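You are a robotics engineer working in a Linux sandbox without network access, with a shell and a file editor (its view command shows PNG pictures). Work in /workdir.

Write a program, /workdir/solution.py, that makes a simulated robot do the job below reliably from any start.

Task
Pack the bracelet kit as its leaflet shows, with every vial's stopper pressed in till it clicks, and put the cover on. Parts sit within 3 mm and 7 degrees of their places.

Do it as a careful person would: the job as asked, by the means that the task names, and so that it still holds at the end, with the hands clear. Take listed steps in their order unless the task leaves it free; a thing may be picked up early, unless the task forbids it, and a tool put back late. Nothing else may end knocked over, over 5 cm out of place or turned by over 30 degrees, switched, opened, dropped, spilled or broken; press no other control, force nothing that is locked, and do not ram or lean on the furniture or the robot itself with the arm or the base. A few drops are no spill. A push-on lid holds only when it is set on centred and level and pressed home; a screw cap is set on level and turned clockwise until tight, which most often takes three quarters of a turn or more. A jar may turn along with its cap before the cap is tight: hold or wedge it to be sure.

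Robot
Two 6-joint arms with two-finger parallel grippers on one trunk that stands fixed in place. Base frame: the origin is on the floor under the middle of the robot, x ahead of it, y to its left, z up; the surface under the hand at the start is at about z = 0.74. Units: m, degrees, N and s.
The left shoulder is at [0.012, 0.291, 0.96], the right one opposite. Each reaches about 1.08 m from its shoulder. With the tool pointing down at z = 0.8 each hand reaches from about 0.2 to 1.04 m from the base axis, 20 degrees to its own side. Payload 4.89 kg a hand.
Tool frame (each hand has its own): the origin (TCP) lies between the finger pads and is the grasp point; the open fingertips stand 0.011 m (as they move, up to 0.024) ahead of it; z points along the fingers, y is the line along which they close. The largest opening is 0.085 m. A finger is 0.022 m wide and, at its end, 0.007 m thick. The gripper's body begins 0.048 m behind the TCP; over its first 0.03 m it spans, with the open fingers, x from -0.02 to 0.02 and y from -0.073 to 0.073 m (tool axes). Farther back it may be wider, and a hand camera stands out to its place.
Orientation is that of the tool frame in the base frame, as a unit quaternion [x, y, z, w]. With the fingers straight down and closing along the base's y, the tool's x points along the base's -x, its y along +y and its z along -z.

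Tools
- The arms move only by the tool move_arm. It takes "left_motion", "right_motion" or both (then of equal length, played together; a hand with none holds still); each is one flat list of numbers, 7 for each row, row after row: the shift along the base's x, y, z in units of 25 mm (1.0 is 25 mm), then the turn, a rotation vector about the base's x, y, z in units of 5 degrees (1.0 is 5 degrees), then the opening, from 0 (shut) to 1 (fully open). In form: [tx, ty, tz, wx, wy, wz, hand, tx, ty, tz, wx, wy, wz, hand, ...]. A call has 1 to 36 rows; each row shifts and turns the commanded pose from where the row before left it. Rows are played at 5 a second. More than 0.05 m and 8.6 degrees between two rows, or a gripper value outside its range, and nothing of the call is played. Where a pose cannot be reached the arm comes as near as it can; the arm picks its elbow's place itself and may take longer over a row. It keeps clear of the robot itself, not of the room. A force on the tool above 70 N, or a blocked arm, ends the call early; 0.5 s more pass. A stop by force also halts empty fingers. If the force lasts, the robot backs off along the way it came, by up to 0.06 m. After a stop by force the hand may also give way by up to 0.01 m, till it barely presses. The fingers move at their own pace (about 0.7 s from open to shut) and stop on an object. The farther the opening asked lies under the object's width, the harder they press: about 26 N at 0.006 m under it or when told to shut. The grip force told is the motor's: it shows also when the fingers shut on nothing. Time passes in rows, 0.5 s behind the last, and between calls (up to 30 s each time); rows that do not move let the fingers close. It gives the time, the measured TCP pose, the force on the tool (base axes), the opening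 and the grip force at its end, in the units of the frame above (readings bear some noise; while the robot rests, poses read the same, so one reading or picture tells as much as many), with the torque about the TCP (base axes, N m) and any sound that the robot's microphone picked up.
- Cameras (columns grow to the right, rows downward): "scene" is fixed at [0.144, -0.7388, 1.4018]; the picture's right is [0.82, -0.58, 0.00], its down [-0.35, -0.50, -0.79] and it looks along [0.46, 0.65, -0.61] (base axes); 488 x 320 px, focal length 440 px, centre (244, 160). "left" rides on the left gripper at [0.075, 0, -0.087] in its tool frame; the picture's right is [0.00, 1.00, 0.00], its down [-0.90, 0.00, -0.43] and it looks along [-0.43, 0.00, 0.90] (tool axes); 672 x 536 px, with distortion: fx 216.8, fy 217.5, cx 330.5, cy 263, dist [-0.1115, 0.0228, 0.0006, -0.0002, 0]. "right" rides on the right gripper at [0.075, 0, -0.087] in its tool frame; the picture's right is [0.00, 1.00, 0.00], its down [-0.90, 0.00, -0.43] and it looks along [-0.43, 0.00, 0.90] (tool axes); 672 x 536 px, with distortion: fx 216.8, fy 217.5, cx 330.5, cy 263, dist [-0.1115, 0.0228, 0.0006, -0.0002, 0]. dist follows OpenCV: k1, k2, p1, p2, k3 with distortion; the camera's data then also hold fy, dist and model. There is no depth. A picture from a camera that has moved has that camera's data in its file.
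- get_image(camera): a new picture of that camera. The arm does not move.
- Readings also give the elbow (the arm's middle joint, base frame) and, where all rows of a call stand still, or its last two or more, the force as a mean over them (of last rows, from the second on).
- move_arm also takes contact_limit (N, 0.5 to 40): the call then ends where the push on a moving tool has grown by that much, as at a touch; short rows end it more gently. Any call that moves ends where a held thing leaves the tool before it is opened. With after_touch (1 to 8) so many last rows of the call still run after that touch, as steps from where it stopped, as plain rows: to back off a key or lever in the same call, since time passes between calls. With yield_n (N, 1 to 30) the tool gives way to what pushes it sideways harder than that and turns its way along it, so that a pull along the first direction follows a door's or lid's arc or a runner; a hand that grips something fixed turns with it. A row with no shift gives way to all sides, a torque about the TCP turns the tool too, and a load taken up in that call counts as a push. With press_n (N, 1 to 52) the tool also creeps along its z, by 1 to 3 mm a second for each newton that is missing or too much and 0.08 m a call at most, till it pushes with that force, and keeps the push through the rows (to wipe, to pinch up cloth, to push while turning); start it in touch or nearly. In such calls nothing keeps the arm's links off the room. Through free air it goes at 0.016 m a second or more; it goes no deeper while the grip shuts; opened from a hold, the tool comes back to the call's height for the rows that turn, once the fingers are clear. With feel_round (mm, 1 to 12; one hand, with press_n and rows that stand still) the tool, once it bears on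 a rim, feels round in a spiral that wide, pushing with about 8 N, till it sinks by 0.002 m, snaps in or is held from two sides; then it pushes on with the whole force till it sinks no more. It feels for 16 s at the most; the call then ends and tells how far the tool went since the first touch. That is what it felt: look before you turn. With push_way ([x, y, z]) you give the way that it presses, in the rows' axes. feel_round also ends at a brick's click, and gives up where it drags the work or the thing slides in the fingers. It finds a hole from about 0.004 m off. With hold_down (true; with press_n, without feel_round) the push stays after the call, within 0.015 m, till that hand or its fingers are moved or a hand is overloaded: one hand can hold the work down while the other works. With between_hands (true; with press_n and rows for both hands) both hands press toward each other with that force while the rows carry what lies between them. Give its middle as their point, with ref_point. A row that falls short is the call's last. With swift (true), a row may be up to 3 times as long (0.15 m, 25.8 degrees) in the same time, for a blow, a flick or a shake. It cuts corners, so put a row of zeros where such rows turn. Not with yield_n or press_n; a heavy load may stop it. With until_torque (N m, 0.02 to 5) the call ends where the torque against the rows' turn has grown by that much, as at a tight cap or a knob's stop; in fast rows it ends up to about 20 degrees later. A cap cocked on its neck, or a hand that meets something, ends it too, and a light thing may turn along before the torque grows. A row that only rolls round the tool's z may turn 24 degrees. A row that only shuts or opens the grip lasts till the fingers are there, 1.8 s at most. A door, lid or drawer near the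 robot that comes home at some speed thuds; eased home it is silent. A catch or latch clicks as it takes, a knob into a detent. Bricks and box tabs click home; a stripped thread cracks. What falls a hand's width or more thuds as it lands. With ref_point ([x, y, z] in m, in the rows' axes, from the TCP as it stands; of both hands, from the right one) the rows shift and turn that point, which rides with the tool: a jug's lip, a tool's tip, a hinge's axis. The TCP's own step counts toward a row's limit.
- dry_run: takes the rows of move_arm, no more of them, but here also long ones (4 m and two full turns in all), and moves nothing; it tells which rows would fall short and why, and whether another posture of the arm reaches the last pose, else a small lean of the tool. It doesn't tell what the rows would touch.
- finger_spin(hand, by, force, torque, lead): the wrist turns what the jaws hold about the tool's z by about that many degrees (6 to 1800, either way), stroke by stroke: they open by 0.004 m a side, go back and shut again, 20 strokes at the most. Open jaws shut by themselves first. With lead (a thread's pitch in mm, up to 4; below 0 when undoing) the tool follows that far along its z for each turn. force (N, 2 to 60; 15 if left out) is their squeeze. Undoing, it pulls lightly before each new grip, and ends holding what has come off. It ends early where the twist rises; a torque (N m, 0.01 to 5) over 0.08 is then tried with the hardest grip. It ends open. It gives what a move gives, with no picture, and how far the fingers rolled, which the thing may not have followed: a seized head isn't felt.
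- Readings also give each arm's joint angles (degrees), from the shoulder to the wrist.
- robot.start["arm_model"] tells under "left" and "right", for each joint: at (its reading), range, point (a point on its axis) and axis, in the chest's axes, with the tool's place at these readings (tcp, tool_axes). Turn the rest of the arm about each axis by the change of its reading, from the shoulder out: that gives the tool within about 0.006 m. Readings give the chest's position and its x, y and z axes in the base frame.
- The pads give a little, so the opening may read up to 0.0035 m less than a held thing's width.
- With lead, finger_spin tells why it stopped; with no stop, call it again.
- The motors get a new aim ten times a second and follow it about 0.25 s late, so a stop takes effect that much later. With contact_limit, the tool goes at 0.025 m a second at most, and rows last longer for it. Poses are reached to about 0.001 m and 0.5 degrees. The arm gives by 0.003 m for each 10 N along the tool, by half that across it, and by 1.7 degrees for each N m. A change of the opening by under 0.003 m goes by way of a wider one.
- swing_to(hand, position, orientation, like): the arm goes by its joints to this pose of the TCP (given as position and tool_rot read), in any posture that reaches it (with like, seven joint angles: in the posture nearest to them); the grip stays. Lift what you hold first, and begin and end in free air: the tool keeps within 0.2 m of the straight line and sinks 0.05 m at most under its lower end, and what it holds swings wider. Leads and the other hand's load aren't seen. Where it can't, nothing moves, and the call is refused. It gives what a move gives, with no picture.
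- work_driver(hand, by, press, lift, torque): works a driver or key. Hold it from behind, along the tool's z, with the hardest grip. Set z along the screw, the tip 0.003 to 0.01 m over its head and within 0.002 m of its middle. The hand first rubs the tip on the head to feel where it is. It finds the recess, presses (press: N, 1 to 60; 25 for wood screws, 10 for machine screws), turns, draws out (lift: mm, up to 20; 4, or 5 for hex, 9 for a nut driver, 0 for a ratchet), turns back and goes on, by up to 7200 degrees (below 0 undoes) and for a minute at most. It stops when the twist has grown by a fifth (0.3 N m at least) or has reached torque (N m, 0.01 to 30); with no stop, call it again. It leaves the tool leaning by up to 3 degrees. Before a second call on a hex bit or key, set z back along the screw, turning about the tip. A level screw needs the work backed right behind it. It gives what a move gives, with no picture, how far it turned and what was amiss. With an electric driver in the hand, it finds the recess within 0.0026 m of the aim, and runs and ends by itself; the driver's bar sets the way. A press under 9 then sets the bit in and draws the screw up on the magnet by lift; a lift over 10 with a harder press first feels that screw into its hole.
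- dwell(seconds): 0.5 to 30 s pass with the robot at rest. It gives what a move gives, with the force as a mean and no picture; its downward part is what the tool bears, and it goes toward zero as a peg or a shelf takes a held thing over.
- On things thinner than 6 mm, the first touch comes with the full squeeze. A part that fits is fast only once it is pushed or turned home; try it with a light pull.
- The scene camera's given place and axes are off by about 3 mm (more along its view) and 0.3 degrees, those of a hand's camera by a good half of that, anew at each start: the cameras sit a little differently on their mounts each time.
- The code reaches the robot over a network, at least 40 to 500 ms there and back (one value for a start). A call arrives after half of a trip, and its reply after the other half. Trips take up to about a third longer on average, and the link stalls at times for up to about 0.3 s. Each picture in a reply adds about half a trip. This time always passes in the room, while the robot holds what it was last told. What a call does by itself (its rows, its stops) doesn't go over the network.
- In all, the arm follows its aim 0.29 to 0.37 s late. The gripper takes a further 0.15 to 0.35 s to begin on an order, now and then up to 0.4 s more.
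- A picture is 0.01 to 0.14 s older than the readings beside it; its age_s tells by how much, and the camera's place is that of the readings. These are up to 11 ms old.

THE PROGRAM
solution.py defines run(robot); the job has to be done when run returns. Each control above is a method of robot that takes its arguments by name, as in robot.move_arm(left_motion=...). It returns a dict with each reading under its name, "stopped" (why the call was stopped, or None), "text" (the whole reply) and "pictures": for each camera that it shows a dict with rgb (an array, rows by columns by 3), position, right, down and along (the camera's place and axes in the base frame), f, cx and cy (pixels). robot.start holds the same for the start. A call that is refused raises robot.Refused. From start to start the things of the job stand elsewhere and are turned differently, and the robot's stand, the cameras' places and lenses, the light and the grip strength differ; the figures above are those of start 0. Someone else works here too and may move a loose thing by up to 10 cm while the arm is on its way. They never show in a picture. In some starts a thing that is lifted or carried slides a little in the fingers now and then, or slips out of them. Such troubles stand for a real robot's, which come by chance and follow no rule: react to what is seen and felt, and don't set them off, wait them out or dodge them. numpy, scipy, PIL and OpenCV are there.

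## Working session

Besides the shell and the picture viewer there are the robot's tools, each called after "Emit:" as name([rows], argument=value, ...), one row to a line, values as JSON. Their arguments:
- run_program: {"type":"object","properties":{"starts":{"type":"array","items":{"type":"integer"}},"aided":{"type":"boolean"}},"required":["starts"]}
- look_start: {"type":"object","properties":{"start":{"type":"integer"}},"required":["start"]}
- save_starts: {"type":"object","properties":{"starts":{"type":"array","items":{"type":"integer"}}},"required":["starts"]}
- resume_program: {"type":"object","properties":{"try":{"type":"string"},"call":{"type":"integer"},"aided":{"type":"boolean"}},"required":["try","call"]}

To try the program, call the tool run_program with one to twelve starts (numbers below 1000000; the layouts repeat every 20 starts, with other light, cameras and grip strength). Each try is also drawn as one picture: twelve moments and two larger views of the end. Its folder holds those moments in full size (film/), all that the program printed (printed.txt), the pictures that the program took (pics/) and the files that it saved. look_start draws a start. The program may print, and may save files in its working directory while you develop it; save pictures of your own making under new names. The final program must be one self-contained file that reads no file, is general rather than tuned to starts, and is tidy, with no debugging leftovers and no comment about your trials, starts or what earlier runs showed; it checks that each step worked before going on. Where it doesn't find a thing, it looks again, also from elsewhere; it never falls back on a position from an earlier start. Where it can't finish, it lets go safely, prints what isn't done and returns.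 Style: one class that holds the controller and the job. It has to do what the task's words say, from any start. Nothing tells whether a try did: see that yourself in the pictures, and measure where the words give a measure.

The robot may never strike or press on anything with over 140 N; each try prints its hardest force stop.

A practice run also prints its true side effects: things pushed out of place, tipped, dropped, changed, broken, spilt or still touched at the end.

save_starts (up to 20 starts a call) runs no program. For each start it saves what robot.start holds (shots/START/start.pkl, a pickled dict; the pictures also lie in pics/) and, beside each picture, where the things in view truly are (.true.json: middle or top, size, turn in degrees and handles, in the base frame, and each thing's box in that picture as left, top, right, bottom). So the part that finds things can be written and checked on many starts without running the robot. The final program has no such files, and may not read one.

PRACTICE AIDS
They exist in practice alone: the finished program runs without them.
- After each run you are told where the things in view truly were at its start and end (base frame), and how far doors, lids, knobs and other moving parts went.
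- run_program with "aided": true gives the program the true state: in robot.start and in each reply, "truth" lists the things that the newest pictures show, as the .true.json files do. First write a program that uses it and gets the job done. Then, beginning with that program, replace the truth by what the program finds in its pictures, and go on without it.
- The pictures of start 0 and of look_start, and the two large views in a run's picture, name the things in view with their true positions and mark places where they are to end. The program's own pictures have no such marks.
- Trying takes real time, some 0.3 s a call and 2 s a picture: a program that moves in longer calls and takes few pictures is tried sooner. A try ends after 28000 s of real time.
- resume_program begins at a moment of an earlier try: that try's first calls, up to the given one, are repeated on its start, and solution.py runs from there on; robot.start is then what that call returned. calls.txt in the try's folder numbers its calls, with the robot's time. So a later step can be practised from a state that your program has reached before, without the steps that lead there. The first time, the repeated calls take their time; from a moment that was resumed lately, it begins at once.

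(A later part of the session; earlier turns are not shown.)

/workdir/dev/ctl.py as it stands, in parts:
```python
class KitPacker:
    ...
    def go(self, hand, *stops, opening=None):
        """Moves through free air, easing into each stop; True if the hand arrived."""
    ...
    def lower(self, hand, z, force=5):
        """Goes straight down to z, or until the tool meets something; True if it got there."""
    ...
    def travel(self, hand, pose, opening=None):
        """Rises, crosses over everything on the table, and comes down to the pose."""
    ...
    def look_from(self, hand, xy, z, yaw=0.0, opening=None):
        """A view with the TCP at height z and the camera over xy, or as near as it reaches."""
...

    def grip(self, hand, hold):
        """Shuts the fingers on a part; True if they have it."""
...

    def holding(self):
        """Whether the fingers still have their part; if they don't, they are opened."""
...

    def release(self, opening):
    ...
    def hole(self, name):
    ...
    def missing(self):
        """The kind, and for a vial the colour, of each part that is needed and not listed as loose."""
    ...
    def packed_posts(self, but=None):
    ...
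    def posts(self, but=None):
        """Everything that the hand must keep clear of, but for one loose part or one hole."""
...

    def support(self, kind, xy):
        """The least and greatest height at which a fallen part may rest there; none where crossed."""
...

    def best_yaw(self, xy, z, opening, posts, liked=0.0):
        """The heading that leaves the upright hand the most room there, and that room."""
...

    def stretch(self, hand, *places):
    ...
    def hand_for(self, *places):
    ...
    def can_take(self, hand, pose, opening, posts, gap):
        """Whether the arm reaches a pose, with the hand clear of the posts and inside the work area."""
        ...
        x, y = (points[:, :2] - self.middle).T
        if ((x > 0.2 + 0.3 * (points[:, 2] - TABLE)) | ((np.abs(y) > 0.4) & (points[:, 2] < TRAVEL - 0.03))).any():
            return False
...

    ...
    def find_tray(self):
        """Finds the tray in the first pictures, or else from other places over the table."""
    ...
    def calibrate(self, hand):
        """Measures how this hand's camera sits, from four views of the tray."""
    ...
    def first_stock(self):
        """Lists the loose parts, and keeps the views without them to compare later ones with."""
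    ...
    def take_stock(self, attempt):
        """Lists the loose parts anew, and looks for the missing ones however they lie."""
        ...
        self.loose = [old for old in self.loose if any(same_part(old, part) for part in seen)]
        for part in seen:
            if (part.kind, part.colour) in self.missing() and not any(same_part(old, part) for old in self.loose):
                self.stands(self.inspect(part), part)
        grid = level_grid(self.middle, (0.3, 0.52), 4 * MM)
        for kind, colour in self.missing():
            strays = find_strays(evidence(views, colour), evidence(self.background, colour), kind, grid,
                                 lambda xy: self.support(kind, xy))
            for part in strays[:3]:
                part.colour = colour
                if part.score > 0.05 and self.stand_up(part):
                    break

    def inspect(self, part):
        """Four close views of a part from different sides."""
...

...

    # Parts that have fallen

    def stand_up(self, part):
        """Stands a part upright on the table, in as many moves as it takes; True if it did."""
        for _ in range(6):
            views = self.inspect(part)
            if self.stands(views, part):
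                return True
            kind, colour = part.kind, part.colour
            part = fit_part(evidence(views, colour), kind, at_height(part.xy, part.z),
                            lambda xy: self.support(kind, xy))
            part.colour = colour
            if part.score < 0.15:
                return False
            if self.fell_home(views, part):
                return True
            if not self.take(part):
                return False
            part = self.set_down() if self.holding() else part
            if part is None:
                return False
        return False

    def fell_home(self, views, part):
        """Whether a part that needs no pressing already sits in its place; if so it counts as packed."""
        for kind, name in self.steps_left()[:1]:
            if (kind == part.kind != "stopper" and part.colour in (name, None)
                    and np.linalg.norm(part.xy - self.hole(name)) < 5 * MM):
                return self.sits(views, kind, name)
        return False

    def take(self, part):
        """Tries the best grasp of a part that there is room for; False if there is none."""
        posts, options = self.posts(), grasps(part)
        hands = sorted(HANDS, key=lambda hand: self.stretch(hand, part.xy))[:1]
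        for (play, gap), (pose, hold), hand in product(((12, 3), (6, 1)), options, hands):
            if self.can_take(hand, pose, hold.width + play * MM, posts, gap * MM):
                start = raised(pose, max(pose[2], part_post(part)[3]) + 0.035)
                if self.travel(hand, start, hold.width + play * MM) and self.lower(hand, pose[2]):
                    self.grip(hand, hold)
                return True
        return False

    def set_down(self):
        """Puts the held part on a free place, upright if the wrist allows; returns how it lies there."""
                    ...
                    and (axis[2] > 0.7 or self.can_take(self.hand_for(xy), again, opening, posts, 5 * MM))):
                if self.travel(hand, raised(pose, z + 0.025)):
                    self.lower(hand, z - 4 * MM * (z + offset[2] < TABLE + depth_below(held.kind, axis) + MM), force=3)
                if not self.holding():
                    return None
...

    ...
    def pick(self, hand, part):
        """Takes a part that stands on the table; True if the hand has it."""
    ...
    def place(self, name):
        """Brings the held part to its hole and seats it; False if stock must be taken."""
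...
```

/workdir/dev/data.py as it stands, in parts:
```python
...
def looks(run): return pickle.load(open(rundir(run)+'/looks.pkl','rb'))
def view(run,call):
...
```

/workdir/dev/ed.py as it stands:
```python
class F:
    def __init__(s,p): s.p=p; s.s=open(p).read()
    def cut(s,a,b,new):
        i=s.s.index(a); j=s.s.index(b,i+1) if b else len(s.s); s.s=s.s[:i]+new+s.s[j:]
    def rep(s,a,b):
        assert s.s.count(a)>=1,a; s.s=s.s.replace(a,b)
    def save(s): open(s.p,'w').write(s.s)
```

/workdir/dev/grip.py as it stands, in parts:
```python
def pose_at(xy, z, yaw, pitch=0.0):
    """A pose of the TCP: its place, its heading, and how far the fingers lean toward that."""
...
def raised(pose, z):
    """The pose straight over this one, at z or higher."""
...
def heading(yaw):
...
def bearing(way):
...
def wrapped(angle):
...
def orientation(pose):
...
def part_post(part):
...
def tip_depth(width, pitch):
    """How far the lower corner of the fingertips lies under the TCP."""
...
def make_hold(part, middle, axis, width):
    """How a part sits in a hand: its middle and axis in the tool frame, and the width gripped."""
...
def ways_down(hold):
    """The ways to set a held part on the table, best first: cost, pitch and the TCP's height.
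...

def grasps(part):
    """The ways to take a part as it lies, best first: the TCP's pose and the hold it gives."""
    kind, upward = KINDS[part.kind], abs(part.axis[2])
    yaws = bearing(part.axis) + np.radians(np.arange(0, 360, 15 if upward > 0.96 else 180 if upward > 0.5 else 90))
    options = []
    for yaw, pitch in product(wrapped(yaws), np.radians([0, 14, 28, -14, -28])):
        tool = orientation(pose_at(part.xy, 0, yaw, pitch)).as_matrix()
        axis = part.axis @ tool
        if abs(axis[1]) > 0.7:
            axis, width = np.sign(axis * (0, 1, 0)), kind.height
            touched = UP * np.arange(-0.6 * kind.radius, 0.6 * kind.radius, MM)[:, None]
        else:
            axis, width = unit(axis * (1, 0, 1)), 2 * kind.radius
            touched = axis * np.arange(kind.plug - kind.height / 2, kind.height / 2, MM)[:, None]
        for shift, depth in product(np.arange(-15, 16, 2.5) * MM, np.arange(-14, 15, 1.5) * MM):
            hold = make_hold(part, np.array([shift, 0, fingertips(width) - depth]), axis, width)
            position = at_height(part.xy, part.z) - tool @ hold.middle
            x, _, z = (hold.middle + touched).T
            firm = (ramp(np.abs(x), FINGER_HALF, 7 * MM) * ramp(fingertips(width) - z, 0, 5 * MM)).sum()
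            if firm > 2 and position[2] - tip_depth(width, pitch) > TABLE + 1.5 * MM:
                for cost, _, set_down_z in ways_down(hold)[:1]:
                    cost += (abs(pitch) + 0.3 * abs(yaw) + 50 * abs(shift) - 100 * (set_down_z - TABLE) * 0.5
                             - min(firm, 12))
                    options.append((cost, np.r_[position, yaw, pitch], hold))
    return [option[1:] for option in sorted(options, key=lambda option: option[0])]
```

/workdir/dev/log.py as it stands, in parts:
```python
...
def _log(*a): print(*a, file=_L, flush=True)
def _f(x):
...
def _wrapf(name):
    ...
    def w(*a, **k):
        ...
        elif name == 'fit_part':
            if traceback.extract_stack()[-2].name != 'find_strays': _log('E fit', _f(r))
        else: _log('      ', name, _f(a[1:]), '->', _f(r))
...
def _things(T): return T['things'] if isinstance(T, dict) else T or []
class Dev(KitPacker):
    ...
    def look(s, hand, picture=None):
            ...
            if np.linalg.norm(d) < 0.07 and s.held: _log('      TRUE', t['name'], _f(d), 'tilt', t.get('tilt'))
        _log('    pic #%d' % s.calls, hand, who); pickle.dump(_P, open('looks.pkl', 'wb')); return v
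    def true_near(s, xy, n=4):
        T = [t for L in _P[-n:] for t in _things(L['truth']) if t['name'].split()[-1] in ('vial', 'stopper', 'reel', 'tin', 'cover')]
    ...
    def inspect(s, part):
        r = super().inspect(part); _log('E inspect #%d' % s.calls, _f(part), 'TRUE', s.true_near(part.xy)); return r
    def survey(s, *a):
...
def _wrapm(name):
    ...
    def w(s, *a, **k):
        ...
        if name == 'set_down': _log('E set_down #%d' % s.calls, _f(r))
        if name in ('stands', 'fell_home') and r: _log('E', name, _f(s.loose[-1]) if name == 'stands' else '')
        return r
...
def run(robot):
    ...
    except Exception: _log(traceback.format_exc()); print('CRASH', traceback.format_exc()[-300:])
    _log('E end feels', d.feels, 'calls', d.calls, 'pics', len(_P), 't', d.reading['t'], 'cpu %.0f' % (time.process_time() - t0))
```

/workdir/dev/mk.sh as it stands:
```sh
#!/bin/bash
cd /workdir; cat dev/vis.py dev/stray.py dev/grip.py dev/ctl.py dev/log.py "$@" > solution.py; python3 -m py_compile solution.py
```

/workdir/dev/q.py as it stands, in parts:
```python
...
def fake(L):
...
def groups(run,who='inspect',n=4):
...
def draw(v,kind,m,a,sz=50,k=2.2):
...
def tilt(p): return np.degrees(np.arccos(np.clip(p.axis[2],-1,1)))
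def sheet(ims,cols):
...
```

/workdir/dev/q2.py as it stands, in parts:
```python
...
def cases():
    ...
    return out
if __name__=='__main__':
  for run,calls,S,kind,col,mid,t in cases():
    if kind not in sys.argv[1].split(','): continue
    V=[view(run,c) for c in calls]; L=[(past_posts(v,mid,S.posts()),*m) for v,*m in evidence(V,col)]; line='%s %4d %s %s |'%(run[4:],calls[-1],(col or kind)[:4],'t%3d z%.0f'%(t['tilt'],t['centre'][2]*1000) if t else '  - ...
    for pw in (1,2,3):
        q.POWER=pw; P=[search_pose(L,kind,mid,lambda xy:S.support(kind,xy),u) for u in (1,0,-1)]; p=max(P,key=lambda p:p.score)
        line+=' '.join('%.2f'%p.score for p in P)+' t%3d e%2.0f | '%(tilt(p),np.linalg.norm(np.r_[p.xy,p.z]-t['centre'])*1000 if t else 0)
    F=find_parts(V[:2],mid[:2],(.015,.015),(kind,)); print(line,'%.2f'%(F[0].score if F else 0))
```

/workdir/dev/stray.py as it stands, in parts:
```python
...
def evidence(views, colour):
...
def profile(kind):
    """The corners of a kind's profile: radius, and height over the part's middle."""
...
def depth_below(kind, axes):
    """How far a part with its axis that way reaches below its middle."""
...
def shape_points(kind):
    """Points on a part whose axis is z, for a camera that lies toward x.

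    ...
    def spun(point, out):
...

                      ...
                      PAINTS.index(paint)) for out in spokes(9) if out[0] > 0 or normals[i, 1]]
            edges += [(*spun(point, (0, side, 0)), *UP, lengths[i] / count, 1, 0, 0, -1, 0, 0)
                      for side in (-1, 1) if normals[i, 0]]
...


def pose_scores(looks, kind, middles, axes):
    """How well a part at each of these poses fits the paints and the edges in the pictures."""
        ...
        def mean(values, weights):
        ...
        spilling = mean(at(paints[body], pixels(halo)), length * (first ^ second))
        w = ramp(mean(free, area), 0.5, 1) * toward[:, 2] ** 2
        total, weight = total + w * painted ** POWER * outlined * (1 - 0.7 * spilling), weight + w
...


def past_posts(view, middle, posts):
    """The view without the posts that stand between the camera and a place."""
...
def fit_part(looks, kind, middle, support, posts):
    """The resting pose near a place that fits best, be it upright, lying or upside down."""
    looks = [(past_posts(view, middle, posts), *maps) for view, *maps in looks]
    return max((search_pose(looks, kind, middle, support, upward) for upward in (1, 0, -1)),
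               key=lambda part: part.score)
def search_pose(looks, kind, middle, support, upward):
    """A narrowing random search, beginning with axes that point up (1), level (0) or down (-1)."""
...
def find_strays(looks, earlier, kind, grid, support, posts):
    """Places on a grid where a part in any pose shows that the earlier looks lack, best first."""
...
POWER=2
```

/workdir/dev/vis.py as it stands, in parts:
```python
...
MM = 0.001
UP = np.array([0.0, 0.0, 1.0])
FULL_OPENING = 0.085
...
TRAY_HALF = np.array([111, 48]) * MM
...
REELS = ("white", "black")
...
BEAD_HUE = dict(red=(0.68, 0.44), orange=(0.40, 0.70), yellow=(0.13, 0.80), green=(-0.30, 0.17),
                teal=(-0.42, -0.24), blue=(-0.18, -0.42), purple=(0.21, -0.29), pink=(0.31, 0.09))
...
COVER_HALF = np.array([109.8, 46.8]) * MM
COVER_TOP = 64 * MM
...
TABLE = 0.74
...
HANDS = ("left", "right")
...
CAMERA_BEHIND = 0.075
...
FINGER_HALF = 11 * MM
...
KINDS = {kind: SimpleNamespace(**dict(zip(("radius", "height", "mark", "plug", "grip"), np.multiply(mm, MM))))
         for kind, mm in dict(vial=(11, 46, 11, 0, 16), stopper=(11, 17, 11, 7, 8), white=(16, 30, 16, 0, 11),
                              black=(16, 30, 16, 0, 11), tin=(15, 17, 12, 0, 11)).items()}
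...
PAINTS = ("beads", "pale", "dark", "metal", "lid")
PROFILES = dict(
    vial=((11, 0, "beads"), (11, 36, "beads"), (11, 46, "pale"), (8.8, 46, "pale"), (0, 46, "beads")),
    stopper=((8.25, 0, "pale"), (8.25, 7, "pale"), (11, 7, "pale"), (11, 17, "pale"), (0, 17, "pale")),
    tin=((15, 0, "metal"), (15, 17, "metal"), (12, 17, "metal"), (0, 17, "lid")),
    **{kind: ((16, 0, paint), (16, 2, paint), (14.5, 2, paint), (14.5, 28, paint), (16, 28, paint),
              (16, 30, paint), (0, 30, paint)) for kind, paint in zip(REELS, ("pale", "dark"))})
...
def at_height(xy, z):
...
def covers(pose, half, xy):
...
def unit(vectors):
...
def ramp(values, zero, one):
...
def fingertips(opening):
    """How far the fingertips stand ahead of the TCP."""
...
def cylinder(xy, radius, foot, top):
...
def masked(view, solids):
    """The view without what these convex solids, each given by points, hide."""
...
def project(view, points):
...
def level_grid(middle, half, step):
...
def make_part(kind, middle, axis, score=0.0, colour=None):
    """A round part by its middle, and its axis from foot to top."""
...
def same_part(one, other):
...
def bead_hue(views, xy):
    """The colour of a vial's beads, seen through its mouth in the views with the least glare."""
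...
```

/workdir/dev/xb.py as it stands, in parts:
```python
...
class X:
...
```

```bash
cd /workdir/dev && cat > q3.py <<'EOF'
from q2 import *
ims=[]
for run,calls,S,kind,col,mid,t in cases():
    if calls[-1]==593:
        V=[view(run,c) for c in calls]; L=[(past_posts(v,mid,S.posts()),*m) for v,*m in evidence(V,col)]
        P=[search_pose(L,kind,mid,lambda xy:S.support(kind,xy),u) for u in (1,0)]
        ims+=[draw(v,kind,mid,None,44,4) for v in V]
        ims+=[draw(SimpleNamespace(**{**vars(v),'rgb':np.dstack([p[1]*255,p[1]*255,(1-v.free)*255.]).astype(np.float32)}),kind,mid,None,44,4) for v,p,e in L]
        for p in P: ims+=[draw(v,kind,np.r_[p.xy,p.z],p.axis,44,4) for v in V]; print(tilt(p),p.score,p.xy,p.z,[pose_scores([l],kind,np.r_[p.xy,p.z][None],p.axis[None]) for l in L])
sheet(ims,4)
EOF
python3 q3.py
```

```text
17.189165785564896 0.24198218630371385 [0.621 0.243] 0.7496029610213459 [array([0.262]), array([0.096]), array([0.341]), array([0.091])]
76.56255275655717 0.21799158885934242 [0.62  0.243] 0.7513932025793167 [array([0.306]), array([0.076]), array([0.195]), array([0.093])]
```

View /workdir/v/m.png

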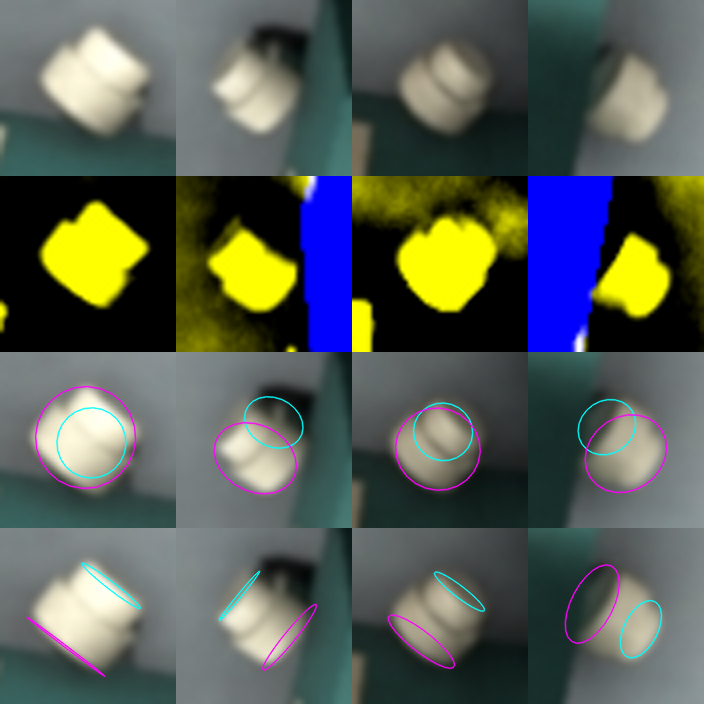

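```bash
cd /workdir/dev && cat > q4.py <<'EOF'
from q2 import *
import inspect as I
from scipy.optimize import minimize
src=open('stray.py').read(); src=src[src.index('def pose_scores'):src.index('def past_posts')].replace('        w = ramp','        if len(middles)==1 and DBG: print("   p %.2f o %.2f sp %.2f fr %.2f"%(painted[0],outlined[0],spilling[0],mean(free,area)[0]), (aligned[0][(length*(first^second))[0]>1e-4]*9).round().astype(int))\n        w = ramp')
q.DBG=0; exec(src,vars(q))
for run,calls,S,kind,col,mid,t in cases():
    if calls[-1] in(593,621):
        V=[view(run,c) for c in calls]; L=[(past_posts(v,mid,S.posts()),*m) for v,*m in evidence(V,col)]
        for u in ((1,0) if calls[-1]==593 else (1,)):
            p=search_pose(L,kind,mid,lambda xy:S.support(kind,xy),u)
            r=minimize(lambda x:-q.pose_scores(L,kind,x[None,:3]/1000,unit(x[None,3:]))[0],np.r_[p.xy*1000,p.z*1000,p.axis*10],method='Powell')
            print(u,p.score,-r.fun,r.x[:3],unit(r.x[3:])); q.DBG=1; q.pose_scores(L,kind,r.x[None,:3]/1000,unit(r.x[None,3:])); q.DBG=0
EOF
python3 q4.py
```

```text
1 0.4858980693939567 0.4993865728032548 [529.423 -77.072 748.241] [-0.095 -0.007  0.995]
   p 1.00 o 0.73 sp 0.00 fr 1.00 [6 6 5 6 6 7 6 7 6 6 5 7 7 7 7 7 7 7]
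   p 0.85 o 0.41 sp 0.04 fr 1.00 [ 0 -1 -4  3  0  5  4  6  7  0 -2  0  1  3  6  3  5  6  7  7  7  7  7]
   p 0.99 o 0.64 sp 0.00 fr 1.00 [6 6 5 5 6 6 6 6 7 7 6 6 5 3 4 6 7 7 6 7 6 6 6]
   p 0.86 o 0.59 sp 0.00 fr 1.00 [4 5 5 1 4 6 2 7 6 7 6 5 3 4 3 6 6 6 6 7 7 7 7]
1 0.24198218630371385 0.25687465927547215 [620.959 243.39  748.738] [-0.359 -0.084  0.93 ]
   p 0.96 o 0.34 sp 0.00 fr 1.00 [5 1 5 0 7 2 1 5 2 4 5 0 0 4 0 2 5 5]
   p 0.73 o 0.26 sp 0.04 fr 1.00 [ 2  2 -2  1 -4  0  6  6  2  7  1  4  1 -4  3  4  0  2  1  2  0  3  5  6  5]
   p 0.99 o 0.49 sp 0.09 fr 1.00 [4 6 4 6 3 3 1 1 5 5 5 4 5 6 7 5 6 7]
   p 0.78 o 0.26 sp 0.01 fr 0.89 [-2  5  3  5  4  0  2  1  0  4  5  4  3  0]
0 0.21799158885934242 0.21996230925847454 [620.41  242.799 751.393] [ 0.756 -0.61   0.239]
   p 0.97 o 0.44 sp 0.15 fr 1.00 [ 5  7  3  4  7  7  3  2  2  4  6  6  7  4  5  3  0  2  0 -3 -1 -3  1  5  7  7  6  3  0]
   p 0.73 o 0.21 sp 0.20 fr 1.00 [ 3  6 -3  5  3  5  4  3 -1 -3  0  3  6  3  1 -3  3 -3 -5  0 -7  5  7  3  1  3]
   p 0.99 o 0.32 sp 0.28 fr 1.00 [ 5  5  5  5  3  4  2  1  1  3  3  6  5  7  5  3 -3 -2  0 -5 -4  1  7  7  4  1  3  4  6]
   p 0.80 o 0.25 sp 0.19 fr 0.78 [ 4  1  7  6  2  3  5  5  7  4  6 -1  1 -1  4  4  3 -5 -2  0]
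```

```bash
cd /workdir/dev && python3 - <<'EOF'
from ed import F
f=F('stray.py')
f.rep("edges += [(*spun(point, (0, side, 0)), *UP, lengths[i] / count, 1, 0, 0, -1, 0, 0)","edges += [(*spun(point, (0, side, 0)), *UP, lengths[i] / count, 1, side, 0, -1, side, 0)")
f.cut("def pose_scores","def past_posts",'''def hides(kind, places, ray):
    """Whether a part lies before each of the places on it, as seen along each ray (part's axes)."""
    radius, height = profile(kind)[1:-1].T[..., None, None]
    run = (height - places[:, 2]) / (ray[:, 2:] + 1e-9)
    off = np.hypot(places[:, 0] + run * ray[:, :1], places[:, 1])
    return ((run > MM) & (off < radius - 0.5 * MM)).any(0)


def in_outline(kind, places, ray):
    """Whether each ray's places show within the outline of the part (part's axes)."""
    corner, inside = profile(kind), False
    lengthwise = places[..., 2] * ray[:, :1] - places[..., 0] * ray[:, 2:]
    for (radius, foot), (same, top) in zip(corner, corner[1:]):
        if radius == same:
            bulge = np.sqrt(np.maximum(radius ** 2 - places[..., 1] ** 2, 0)) * np.abs(ray[:, 2:])
            inside |= ((np.abs(places[..., 1]) < radius) & (foot * ray[:, :1] - bulge < lengthwise)
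                       & (lengthwise < top * ray[:, :1] + bulge))
    return inside


def pose_scores(looks, kind, middles, axes):
    """How well a part at each of these poses fits the paints and the edges in the pictures."""
    skin, edges = shape_points(kind)
    body = PAINTS.index(PROFILES[kind][1][2])
    total, weight = np.zeros((2, len(middles)))
    for view, paints, slopes in looks:
        toward = unit(view.origin - middles)
        side = unit(toward - (toward * axes).sum(-1, keepdims=True) * axes)
        frames = np.stack([side, np.cross(axes, side), axes], 1)
        ray = (frames @ toward[..., None])[..., 0]

        def pixels(places):
            return np.float32(project(view, middles[:, None] + places @ frames))

        def at(image, uv):
            return cv2.remap(image, uv, None, cv2.INTER_LINEAR)

        def mean(values, weights):
            return (values * weights).sum(1) / (weights.sum(1) + 1e-15)

        uv = pixels(skin[:, :3])
        area = np.maximum(ray @ skin[:, 3:6].T, 0) ** 2 * skin[:, 6] * ~hides(kind, skin[:, :3], ray)
        free, lit = at(view.free, uv), (1 + frames[..., 2] @ skin[:, 3:6].T) ** 2
        painted = mean(sum(at(paints[int(i)], uv) * (skin[:, 7] == i) for i in set(skin[:, 7])), area * free * lit)
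        uv = pixels(edges[:, :3])
        along = (pixels(edges[:, :3] + MM * edges[:, 3:6]) - uv) @ (1, 1j)
        aligned = -(at(slopes, uv) @ (1, 1j) * np.exp(-2j * np.angle(along))).real
        first, second = ray @ edges[:, 7:10].T, ray @ edges[:, 10:13].T
        length = (np.abs(along) * edges[:, 6] * at(view.free, uv) * ~hides(kind, edges[:, :3], ray)
                  * ((first > 0) | (second > 0)))
        halo = edges[:, :3] + 2.5 * MM * unit(np.abs(second)[..., None] * edges[:, 7:10]
                                              + np.abs(first)[..., None] * edges[:, 10:13])
        outer = (first * second < 0) & ~in_outline(kind, halo, ray)
        outlined = np.maximum(mean(aligned, length * np.where(outer, 1, INNER)), 0)
        spilling = mean(at(paints[body], pixels(halo)), length * outer)
        w = ramp(mean(free, area), 0.5, 1) * toward[:, 2] ** ZP
        total, weight = total + w * painted ** POWER * outlined * (1 - 0.7 * spilling), weight + w
    return total / (weight + 0.2)


''')
f.rep("POWER=2\n","POWER=2; INNER=0.35; ZP=2\n")
f.save()
f=F('q2.py'); f.rep("for pw in (1,2,3):\n        q.POWER=pw;","for q.POWER,q.INNER,q.ZP in eval(sys.argv[2]):\n       "); f.save()
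EOF
time python3 q2.py stopper,tin,white,black "[(2,.35,2),(2,.15,2),(2,.35,5)]"
```

```text
start0  265 blac t 90 z756 |0.15 0.25 0.16 t 90 e 2 | 0.16 0.26 0.16 t 90 e 2 | 0.15 0.25 0.16 t 90 e 2 |  0.00
start6  253 whit t180 z755 |0.49 0.17 0.49 t179 e 1 | 0.50 0.18 0.50 t179 e 1 | 0.48 0.17 0.48 t179 e 1 |  0.38
start6  262 tin t 87 z755 |0.02 0.16 0.07 t 86 e 1 | 0.01 0.15 0.08 t 90 e 1 | 0.02 0.15 0.08 t 85 e 1 |  0.00
start17  264 blac t 90 z756 |0.16 0.35 0.15 t 90 e 1 | 0.16 0.36 0.16 t 90 e 1 | 0.15 0.35 0.15 t 90 e 1 |  0.00
start17  272 tin t 10 z751 |0.24 0.12 0.04 t  2 e 2 | 0.23 0.12 0.04 t  3 e 2 | 0.24 0.13 0.04 t  1 e 2 |  0.74
start17  280 stop t  0 z768 |0.50 0.25 0.45 t  0 e 0 | 0.50 0.26 0.46 t  0 e 0 | 0.50 0.29 0.44 t  0 e 0 |  0.32
start4  602 stop   ---     |0.44 0.25 0.34 t  0 e 0 | 0.44 0.30 0.35 t  0 e 0 | 0.44 0.29 0.34 t  0 e 0 |  0.00
start4  621 stop   ---     |0.53 0.37 0.37 t  0 e 0 | 0.53 0.38 0.32 t  0 e 0 | 0.53 0.37 0.31 t  0 e 0 |  0.76
start9  368 stop   ---     |0.11 0.07 0.12 t179 e 0 | 0.11 0.06 0.12 t179 e 0 | 0.14 0.07 0.13 t  9 e 0 |  0.00
start9  420 stop   ---     |0.11 0.05 0.10 t  8 e 0 | 0.11 0.06 0.10 t  8 e 0 | 0.15 0.07 0.12 t 11 e 0 |  0.00
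start9  472 stop   ---     |0.08 0.05 0.09 t179 e 0 | 0.09 0.05 0.10 t179 e 0 | 0.12 0.06 0.11 t 11 e 0 |  0.00
start9  593 stop t 90 z751 |0.25 0.30 0.24 t 86 e 1 | 0.25 0.30 0.24 t 75 e 2 | 0.22 0.31 0.23 t 87 e 1 |  0.41
start9  605 stop   ---     |0.10 0.06 0.10 t  0 e 0 | 0.10 0.06 0.10 t179 e 0 | 0.14 0.06 0.11 t 12 e 0 |  0.00
start9  636 stop   ---     |0.09 0.06 0.10 t179 e 0 | 0.10 0.06 0.10 t179 e 0 | 0.13 0.07 0.11 t  8 e 0 |  0.00
start9  681 stop   ---     |0.00 0.11 0.01 t 55 e 0 | 0.00 0.00 0.01 t179 e 0 | 0.01 0.01 0.01 t 68 e 0 |  0.00
real	0m27.277s
user	0m27.316s
sys	0m0.148s
```

```bash
cd /workdir/dev && python3 - <<'EOF'
from ed import F
f=F('stray.py')
f.rep("np.where(outer, 1, INNER)","np.where(outer, 1, 0.35)"); f.rep("** ZP","** 2"); f.rep("** POWER","** 2"); f.rep("POWER=2; INNER=0.35; ZP=2\n","")
f.save()
f=F('grip.py')
f.cut("def grasps(part)",None,'''def grasps(part):
    """The ways to take a part as it lies, best first: the TCP's pose, the part's span and the hold."""
    kind, options = KINDS[part.kind], []
    for yaw, pitch in product(wrapped(bearing(part.axis) + np.radians(np.arange(0, 360, 15))),
                              np.radians([0, 14, 28, -14, -28])):
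        tool = orientation(pose_at(part.xy, 0, yaw, pitch)).as_matrix()
        lying = part.axis @ tool
        span = kind.height * abs(lying[1]) + 2 * kind.radius * np.hypot(lying[0], lying[2])
        if abs(lying[1]) > 0.8:
            axis, width = np.sign(lying * (0, 1, 0)), kind.height
            touched = UP * np.arange(-0.6 * kind.radius, 0.6 * kind.radius, MM)[:, None]
        else:
            axis, width = unit(lying * (1, 0, 1)), 2 * kind.radius
            touched = axis * np.arange(kind.plug - kind.height / 2, kind.height / 2, MM)[:, None]
        askew = np.arccos(min(axis @ lying, 1))
        for shift, depth in product(np.arange(-15, 16, 2.5) * MM, np.arange(-14, 15, 2) * MM):
            hold = make_hold(part, np.array([shift, 0, fingertips(width) - depth]), axis, width)
            position = at_height(part.xy, part.z) - tool @ hold.middle
            x, _, z = (hold.middle + touched).T
            firm = (ramp(np.abs(x), FINGER_HALF, 7 * MM) * ramp(fingertips(width) - z, 0, 5 * MM)).sum()
            if firm > 2 and position[2] - tip_depth(width, pitch) > TABLE + 1.5 * MM:
                for cost, _, set_down_z in ways_down(hold)[:1]:
                    cost += (abs(pitch) + 0.3 * abs(yaw) + 20 * askew + 80 * abs(shift)
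                             - 50 * (set_down_z - TABLE) - min(firm, 12))
                    options.append((cost, np.r_[position, yaw, pitch], span, hold))
    return [option[1:] for option in sorted(options, key=lambda option: option[0])]
''')
f.save()
f=F('ctl.py')
f.cut("    def grip(self","    def holding",'''    def grip(self, hand, hold, any_width=False):
        """Shuts the fingers on a part; True if they have it."""
        self.held = SimpleNamespace(**vars(hold), hand=hand, release=self.arms[hand].opening)
        self.play(hand, [], opening=0.0)
        if any_width:
            self.held.width = max(self.width(hand), 15 * MM)
        return self.holding()

''')
f.cut("    def support(self","    def best_yaw",'''    def support(self, kind, views):
        """A function for the least and the greatest height at which a fallen part may rest at a place."""
        taken = [part_post(part) for part in self.loose]
        if kind == "stopper":
            taken += [(*self.hole(name), KINDS["vial"].radius) for name in BEAD_HUE
                      if kind in self.packed[name] or hue_misfit(bead_hue(views, self.hole(name)), name) < 3]

        def heights(xy):
            low = np.full(xy.shape[:-1], TABLE)
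            if self.cover is not None:
                low += COVER_TOP * covers(self.cover, COVER_HALF, xy)
            high = np.where(covers(self.tray, TRAY_HALF + 15 * MM, xy), TABLE + COVER_TOP, low)
            for *middle, radius, top in self.packed_posts():
                low[np.linalg.norm(xy - middle, axis=-1) < radius + 5 * MM] = top - KINDS[kind].plug
            for x, y, radius, *_ in taken:
                high[np.linalg.norm(xy - (x, y), axis=-1) < radius + 5 * MM] = 0
            return np.array([low - MM, high + MM])

        return heights

''')
f.rep("((np.abs(y) > 0.4) &","((np.abs(y) > 0.46) &")
f.cut("        for part in seen:\n            if (part.kind, part.colour)","    def inspect",'''        for part in seen:
            if (part.kind, part.colour) in self.missing() and not any(same_part(old, part) for old in self.loose):
                self.stand_up(part)
        grid = level_grid(self.middle, (0.3, 0.52), 4 * MM)
        for kind, colour in self.missing():
            for part in find_strays(evidence(views, colour), evidence(self.background, colour), kind, grid,
                                    self.support(kind, views), self.posts())[:3]:
                part.colour = colour
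                if part.score > 0.03 and self.stand_up(part):
                    break

''')
f.cut("    def inspect","    def fell_home",'''    # Parts that have fallen

    def inspect(self, part):
        """Looks closely at a part from four sides; returns the views and how it lies in them."""
        hand, views = self.hand_for(part.xy), []
        for yaw, short in ((0, -0.03), (-90, 0.04), (0, 0.05), (90, 0.04)):
            yaw = np.radians(yaw)
            xy = part.xy - short * heading(yaw)
            xy[0] = min(xy[0], self.middle[0] + (0.15 if yaw else 0.21))
            views.append(self.look_from(hand, xy - CAMERA_BEHIND * heading(yaw), max(part.z + 0.08, 0.86),
                                        yaw, FULL_OPENING))
        seen = fit_part(evidence(views, part.colour), part.kind, at_height(part.xy, part.z),
                        self.support(part.kind, views), self.posts())
        seen.colour = part.colour
        return views, seen

    def stand_up(self, part):
        """Stands a part upright on the table, in as many moves as it takes; True if it did."""
        for _ in range(6):
            views, part = self.inspect(part)
            if part.score < (0.15 if part.kind == "stopper" else 0.08):
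                return False
            level = TABLE + KINDS[part.kind].height / 2
            if part.axis[2] > 0.96 and part.z < level + 3 * MM:
                part.z, part.axis = level, UP
                self.loose.append(part)
                return True
            if self.fell_home(views, part):
                return True
            if not self.take(part):
                return False
            if self.held:
                part = self.set_down()
                if part is None:
                    return False
        return False

''')
f.cut("    def take(self","    def set_down",'''    def take(self, part):
        """Tries the best grasp of a part that there is room for; False if there is none."""
        hand, posts, options = self.hand_for(part.xy), self.posts(), grasps(part)
        for (play, gap), (pose, span, hold) in product(((12, 3), (6, 1)), options):
            if self.can_take(hand, pose, span + play * MM, posts, gap * MM):
                start = raised(pose, max(pose[2], part_post(part)[3]) + 0.035)
                if self.travel(hand, start, span + play * MM) and self.lower(hand, pose[2]):
                    self.grip(hand, hold, any_width=True)
                return True
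        return False

''')
f.rep('''                if self.travel(hand, raised(pose, z + 0.025)):
                    self.lower(hand, z - 4 * MM * (z + offset[2] < TABLE + depth_below(held.kind, axis) + MM), force=3)
''','''                if self.travel(hand, raised(pose, z + 0.06)):
                    self.lower(hand, max(z - 2 * MM, TABLE + 1.5 * MM + tip_depth(held.width, pitch)), force=3)
''')
f.save()
f=F('stray.py')
f.rep("for upward in (1, 0, -1)),","for upward in (1, 0, -1)[:3 - (kind in REELS)]),")
f.save()
f=F('log.py')
f.rep("""        r = super().inspect(part); _log('E inspect #%d' % s.calls, _f(part), 'TRUE', s.true_near(part.xy)); return r""","""        r = super().inspect(part); _P[-1]['part'] = SimpleNamespace(**vars(part)); _P[-1]['fit'] = SimpleNamespace(**vars(r[1])); _log('E inspect #%d' % s.calls, _f(r[1]), 'TRUE', s.true_near(r[1].xy)); return r""")
f.rep("""            if traceback.extract_stack()[-2].name != 'find_strays': _log('E fit', _f(r))""","            pass")
f.rep("if name in ('stands', 'fell_home') and r: _log('E', name, _f(s.loose[-1]) if name == 'stands' else '')","if name == 'fell_home' and r: _log('E', name)")
f.rep("'stands', ","")
f.rep("; pickle.dump(_P, open('looks.pkl', 'wb')); return v","; return v")
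f.rep("    _log('E end feels'","    pickle.dump(_P, open('looks.pkl', 'wb'))\n    _log('E end feels'")
f.save()
f=F('q2.py')
f.cut("if __name__",None,'''if __name__=='__main__':
  for run,calls,S,kind,col,mid,t in cases():
    if kind not in sys.argv[1].split(','): continue
    V=[view(run,c) for c in calls]; L=[(past_posts(v,mid,S.posts()),*m) for v,*m in evidence(V,col)]; line='%s %4d %s %s |'%(run[4:],calls[-1],(col or kind)[:4],'t%3d z%.0f'%(t['tilt'],t['centre'][2]*1000) if t else '  ---    ')
    P=[search_pose(L,kind,mid,S.support(kind,V),u) for u in (1,0,-1)]; p=max(P,key=lambda p:p.score)
    print(line,' '.join('%.2f'%p.score for p in P)+' t%3d e%2.0f'%(tilt(p),np.linalg.norm(np.r_[p.xy,p.z]-t['centre'])*1000 if t else 0))
''')
f.save()
EOF
cat > q5.py <<'EOF'
from q import *
def stock(run,call,kind,col=None,show=5):
    G=[g for g in groups(run,'survey',8) if g[-1]['call']>=call][0]; G0=groups(run,'survey',8)[0]; nxt=[l for l in looks(run) if l['call']>G[-1]['call']][0]; S=fake(nxt)
    P0=[l for l in looks(run) if l['call']>G0[-1]['call']][0]['loose']
    V=[view(run,g['call']) for g in G]; V0=[masked(view(run,g['call']),[cylinder(p.xy,KINDS[p.kind].radius+.002,TABLE,TABLE+KINDS[p.kind].height) for p in P0]) for g in G0]; t0=time.time()
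    F=find_strays(evidence(V,col),evidence(V0,col),kind,level_grid(S.middle,(0.3,0.52),.004),S.support(kind,V),S.posts())
    print(run,call,col or kind,' '.join('(%.0f %.0f %.0f t%.0f %.2f)'%(*p.xy*1000,p.z*1000,tilt(p),p.score) for p in F[:show]),'%.0fs'%(time.time()-t0)); return V,V0,S
if __name__=='__main__':
    for a in (('017_start4',74,'vial','orange'),('017_start4',159,'vial','green'),('017_start4',591,'stopper'),('017_start9',356,'stopper'),('017_start9',581,'stopper')): stock(*a)
EOF
python3 q2.py vial,stopper | cut -c6-; python3 q5.py
```

```text
0  223 yell t 90 z751 | 0.05 0.43 0.10 t 90 e 2
0  232 gree t 90 z751 | 0.05 0.45 0.08 t 90 e 1
0  240 teal t180 z763 | 0.10 0.03 0.27 t179 e 2
0  249 blue t 90 z751 | 0.05 0.42 0.07 t 90 e 2
0  257 purp t 90 z751 | 0.03 0.36 0.07 t 90 e 2
6  219 red t  0 z783 | 0.19 0.04 0.04 t  0 e 1
6  228 oran t 90 z751 | 0.03 0.44 0.08 t 90 e 1
6  237 yell t 90 z751 | 0.04 0.41 0.07 t 90 e 2
6  245 teal t 90 z751 | 0.03 0.39 0.08 t 90 e 1
17  222 oran t 90 z751 | 0.06 0.44 0.10 t 90 e 1
17  230 yell t 90 z751 | 0.03 0.51 0.08 t 90 e 1
17  238 gree t 90 z751 | 0.04 0.37 0.07 t 90 e 1
17  246 teal t 90 z751 | 0.04 0.43 0.08 t 90 e 1
17  255 blue t 90 z751 | 0.05 0.48 0.07 t 90 e 1
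17  280 stop t  0 z768 | 0.50 0.25 0.45 t  0 e 0
4   86 oran t  0 z783 | 0.16 0.06 0.06 t  0 e 1
4  171 gree t  0 z783 | 0.16 0.01 0.05 t  1 e 1
4  272 purp t 90 z751 | 0.03 0.35 0.07 t 90 e 1
4  291 purp t  0 z763 | 0.16 0.01 0.05 t  0 e 1
4  505 pink t  0 z783 | 0.21 0.02 0.07 t  0 e 1
4  602 stop   ---     | 0.44 0.25 0.34 t  0 e 0
4  621 stop   ---     | 0.53 0.37 0.37 t  0 e 0
9   72 red t  0 z827 | 0.23 0.02 0.05 t  0 e 0
9  157 yell t 90 z751 | 0.06 0.45 0.08 t 90 e 1
9  178 yell t 90 z751 | 0.04 0.47 0.09 t 90 e 1
9  368 stop   ---     | 0.02 0.02 0.03 t174 e 0
9  420 stop   ---     | 0.02 0.02 0.00 t  3 e 0
9  472 stop   ---     | 0.03 0.02 0.00 t 14 e 0
9  593 stop t 90 z751 | 0.25 0.30 0.24 t 86 e 1
9  605 stop   ---     | 0.01 0.01 0.01 t  7 e 0
9  636 stop   ---     | 0.02 0.02 0.00 t 94 e 0
9  681 stop   ---     | 0.00 0.00 0.00 t 77 e 0
017_start4 74 orange (606 146 762 t0 0.05) (616 172 786 t131 0.02) (573 171 788 t176 0.01) (482 -207 753 t97 0.01) (877 385 752 t90 0.01) 14s
017_start4 159 green (574 123 783 t0 0.14) (554 58 758 t68 0.00) (558 106 770 t102 0.00) 4s
017_start4 591 stopper (561 -9 768 t0 0.45) (603 116 815 t16 0.06) (321 272 752 t68 0.05) (436 329 752 t62 0.04) (575 167 813 t3 0.04) 11s
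017_start9 356 stopper (741 530 750 t166 0.14) (274 -29 752 t62 0.05) (536 189 814 t0 0.04) (527 224 815 t79 0.04) (273 301 752 t83 0.03) 11s
017_start9 581 stopper (619 243 751 t87 0.27) (741 530 751 t161 0.13) (436 207 750 t91 0.11) (274 328 750 t68 0.10) (271 -25 751 t60 0.04) 11s
```

```bash
cd /workdir && cat > dev/loop.py <<'EOF'
# practice harness: drops small parts again and again, and stands them up
def _run(s):
    rng = np.random.default_rng(int(s.robot.start['pictures']['left']['rgb'].sum()))
    s.find_tray()
    for h in HANDS: s.calibrate(h)
    s.first_stock()
    for kind in KINDS_LOOP:
        T = [t for L in _P[-8:] + _P[10:18] for t in _things(L['truth'])]
        pool = [p for p in s.loose if p.kind == kind and any(np.linalg.norm(p.xy - t['centre'][:2]) < .005 for t in T)]
        if not pool: continue
        part = pool[-1]; hand = s.hand_for(part.xy); ok = s.pick(hand, part); s.loose = [p for p in s.loose if p is not part]
        if not ok: s.take_stock(0); continue
        xy = s.middle + rng.uniform((-0.1, -0.22), (0.06, 0.22))
        if s.stretch(hand, xy) > 0.68: xy = (xy + part.xy) / 2
        s.travel(hand, pose_at(xy, 0.9, 0)); s.go(hand, pose_at(xy, 0.87, rng.uniform(-0.7, 0.7), -rng.uniform(0.2, 1.1) * (xy[0] < s.middle[0] + .05)))
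        s.release(0.06); s.go(hand, pose_at(xy, 0.92, 0)); s.robot.dwell(seconds=2); s.look_from(hand, xy, 1.0, 0, FULL_OPENING)
        new = [t for t in _things(_P[-1]['truth']) if t['name'].split()[-1] in ('stopper', 'reel', 'tin') and 'bottle' not in t['name'] and t['name'].count(kind)
               and all(np.linalg.norm(p.xy - t['centre'][:2]) > .005 for p in s.loose)]
        _log('E DROPPED', kind, [(_f(np.array(t['centre'])), t['tilt']) for t in new])
        if not (new and s.stand_up(make_part(kind, np.array(new[0]['centre']) + rng.normal(0, .002, 3), UP))): s.take_stock(0)
Dev.run = _run
KINDS_LOOP = ['stopper'] * 4 + ['tin', 'white'] + ['stopper'] * 3 + ['tin', 'black']
EOF
dev/mk.sh dev/loop.py
```

```text
(no output)
```

Emit:
run_program(starts=[22,47], aided=true)

```text
start 22: the program ran to its end; ended at 5743 s after 2099 calls; force stops 0; side effects: none; picture: runs/018_start22/film.png
truly, at the start (base frame, m): kit tray middle [0.63, 0.044, 0.75], turned -92.0 degrees; red bead vial middle [0.542, -0.18, 0.763], turned -167.0 degrees; orange bead vial middle [0.616, 0.215, 0.763], turned -6.0 degrees; yellow bead vial middle [0.485, -0.124, 0.763], turned -162.0 degrees; green bead vial middle [0.73, 0.296, 0.763], turned -153.0 degrees; teal bead vial middle [0.57, 0.301, 0.763], turned -130.0 degrees; blue bead vial middle [0.466, 0.019, 0.763], turned -101.0 degrees; purple bead vial middle [0.535, 0.167, 0.763], turned 163.0 degrees; pink bead vial middle [0.652, -0.2, 0.763], turned 118.0 degrees; black elastic reel middle [0.546, -0.243, 0.755], turned -11.0 degrees; white elastic reel middle [0.521, 0.076, 0.755], turned -164.0 degrees; clasp tin middle [0.685, 0.212, 0.748], turned -103.0 degrees; kit cover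 middle [0.755, 0.033, 0.783], turned -88.0 degrees; vial stopper middle [0.453, -0.047, 0.748], turned -136.0 degrees; vial stopper middle [0.529, -0.069, 0.748], turned -179.0 degrees; vial stopper middle [0.467, 0.23, 0.748], turned 178.0 degrees
truly, at the end (base frame, m): kit tray middle [0.632, 0.044, 0.75], turned -92.0 degrees; red bead vial middle [0.542, -0.18, 0.763], turned -167.0 degrees; orange bead vial middle [0.604, 0.223, 0.763], turned -34.0 degrees; yellow bead vial middle [0.485, -0.124, 0.763], turned -162.0 degrees; green bead vial middle [0.73, 0.296, 0.763], turned -153.0 degrees; teal bead vial middle [0.57, 0.301, 0.763], turned -130.0 degrees; blue bead vial middle [0.465, 0.019, 0.763], turned -100.0 degrees; purple bead vial middle [0.535, 0.167, 0.763], turned 163.0 degrees; pink bead vial middle [0.652, -0.2, 0.763], turned 118.0 degrees; black elastic reel middle [0.508, -0.044, 0.755], turned -169.0 degrees; white elastic reel middle [0.477, 0.103, 0.755], turned 19.0 degrees; clasp tin middle [0.672, 0.207, 0.748], turned 7.0 degrees; kit cover middle [0.755, 0.033, 0.783], turned -88.0 degrees; vial stopper middle [0.546, 0.076, 0.748], turned 166.0 degrees; vial stopper middle [0.477, 0.193, 0.748], turned 164.0 degrees; vial stopper middle [0.477, 0.236, 0.748], turned 35.0 degrees

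start 47: the program ran to its end; ended at 4113 s after 1257 calls; force stops 0; side effects: none; picture: runs/018_start47/film.png
truly, at the start (base frame, m): kit tray middle [0.527, -0.037, 0.75], turned -92.0 degrees; red bead vial middle [0.43, -0.234, 0.763], turned 143.0 degrees; orange bead vial middle [0.455, 0.17, 0.763], turned 26.0 degrees; yellow bead vial middle [0.569, -0.184, 0.763], turned 0.0 degrees; green bead vial middle [0.608, 0.107, 0.763], turned -106.0 degrees; teal bead vial middle [0.416, -0.009, 0.763], turned 174.0 degrees; blue bead vial middle [0.411, -0.363, 0.763], turned 31.0 degrees; purple bead vial middle [0.671, 0.132, 0.763], turned -88.0 degrees; pink bead vial middle [0.479, -0.275, 0.763], turned 128.0 degrees; black elastic reel middle [0.363, -0.13, 0.755], turned 43.0 degrees; white elastic reel middle [0.429, -0.132, 0.755], turned -148.0 degrees; clasp tin middle [0.399, 0.118, 0.748], turned 43.0 degrees; kit cover middle [0.666, -0.087, 0.783], turned 91.0 degrees; vial stopper middle [0.436, 0.046, 0.748], turned 57.0 degrees; vial stopper middle [0.366, 0.199, 0.748], turned -161.0 degrees; vial stopper middle [0.442, 0.221, 0.748], turned -175.0 degrees
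truly, at the end (base frame, m): kit tray middle [0.528, -0.037, 0.75], turned -92.0 degrees; red bead vial middle [0.43, -0.234, 0.763], turned 143.0 degrees; orange bead vial middle [0.455, 0.17, 0.763], turned 26.0 degrees; yellow bead vial middle [0.569, -0.184, 0.763], turned 0.0 degrees; green bead vial middle [0.608, 0.107, 0.763], turned -106.0 degrees; teal bead vial middle [0.416, -0.009, 0.763], turned 174.0 degrees; blue bead vial middle [0.411, -0.363, 0.763], turned 31.0 degrees; purple bead vial middle [0.671, 0.132, 0.763], turned -88.0 degrees; pink bead vial middle [0.479, -0.275, 0.763], turned 128.0 degrees; black elastic reel middle [0.42, -0.1, 0.755], turned 88.0 degrees; white elastic reel middle [0.495, -0.205, 0.755], turned 172.0 degrees; clasp tin middle [0.39, -0.07, 0.748], turned 20.0 degrees; kit cover middle [0.666, -0.087, 0.783], turned 91.0 degrees; vial stopper middle [0.437, 0.046, 0.748], turned 57.0 degrees; vial stopper middle [0.406, 0.124, 0.748], turned 19.0 degrees; vial stopper middle [0.442, 0.221, 0.748], turned -175.0 degrees
```

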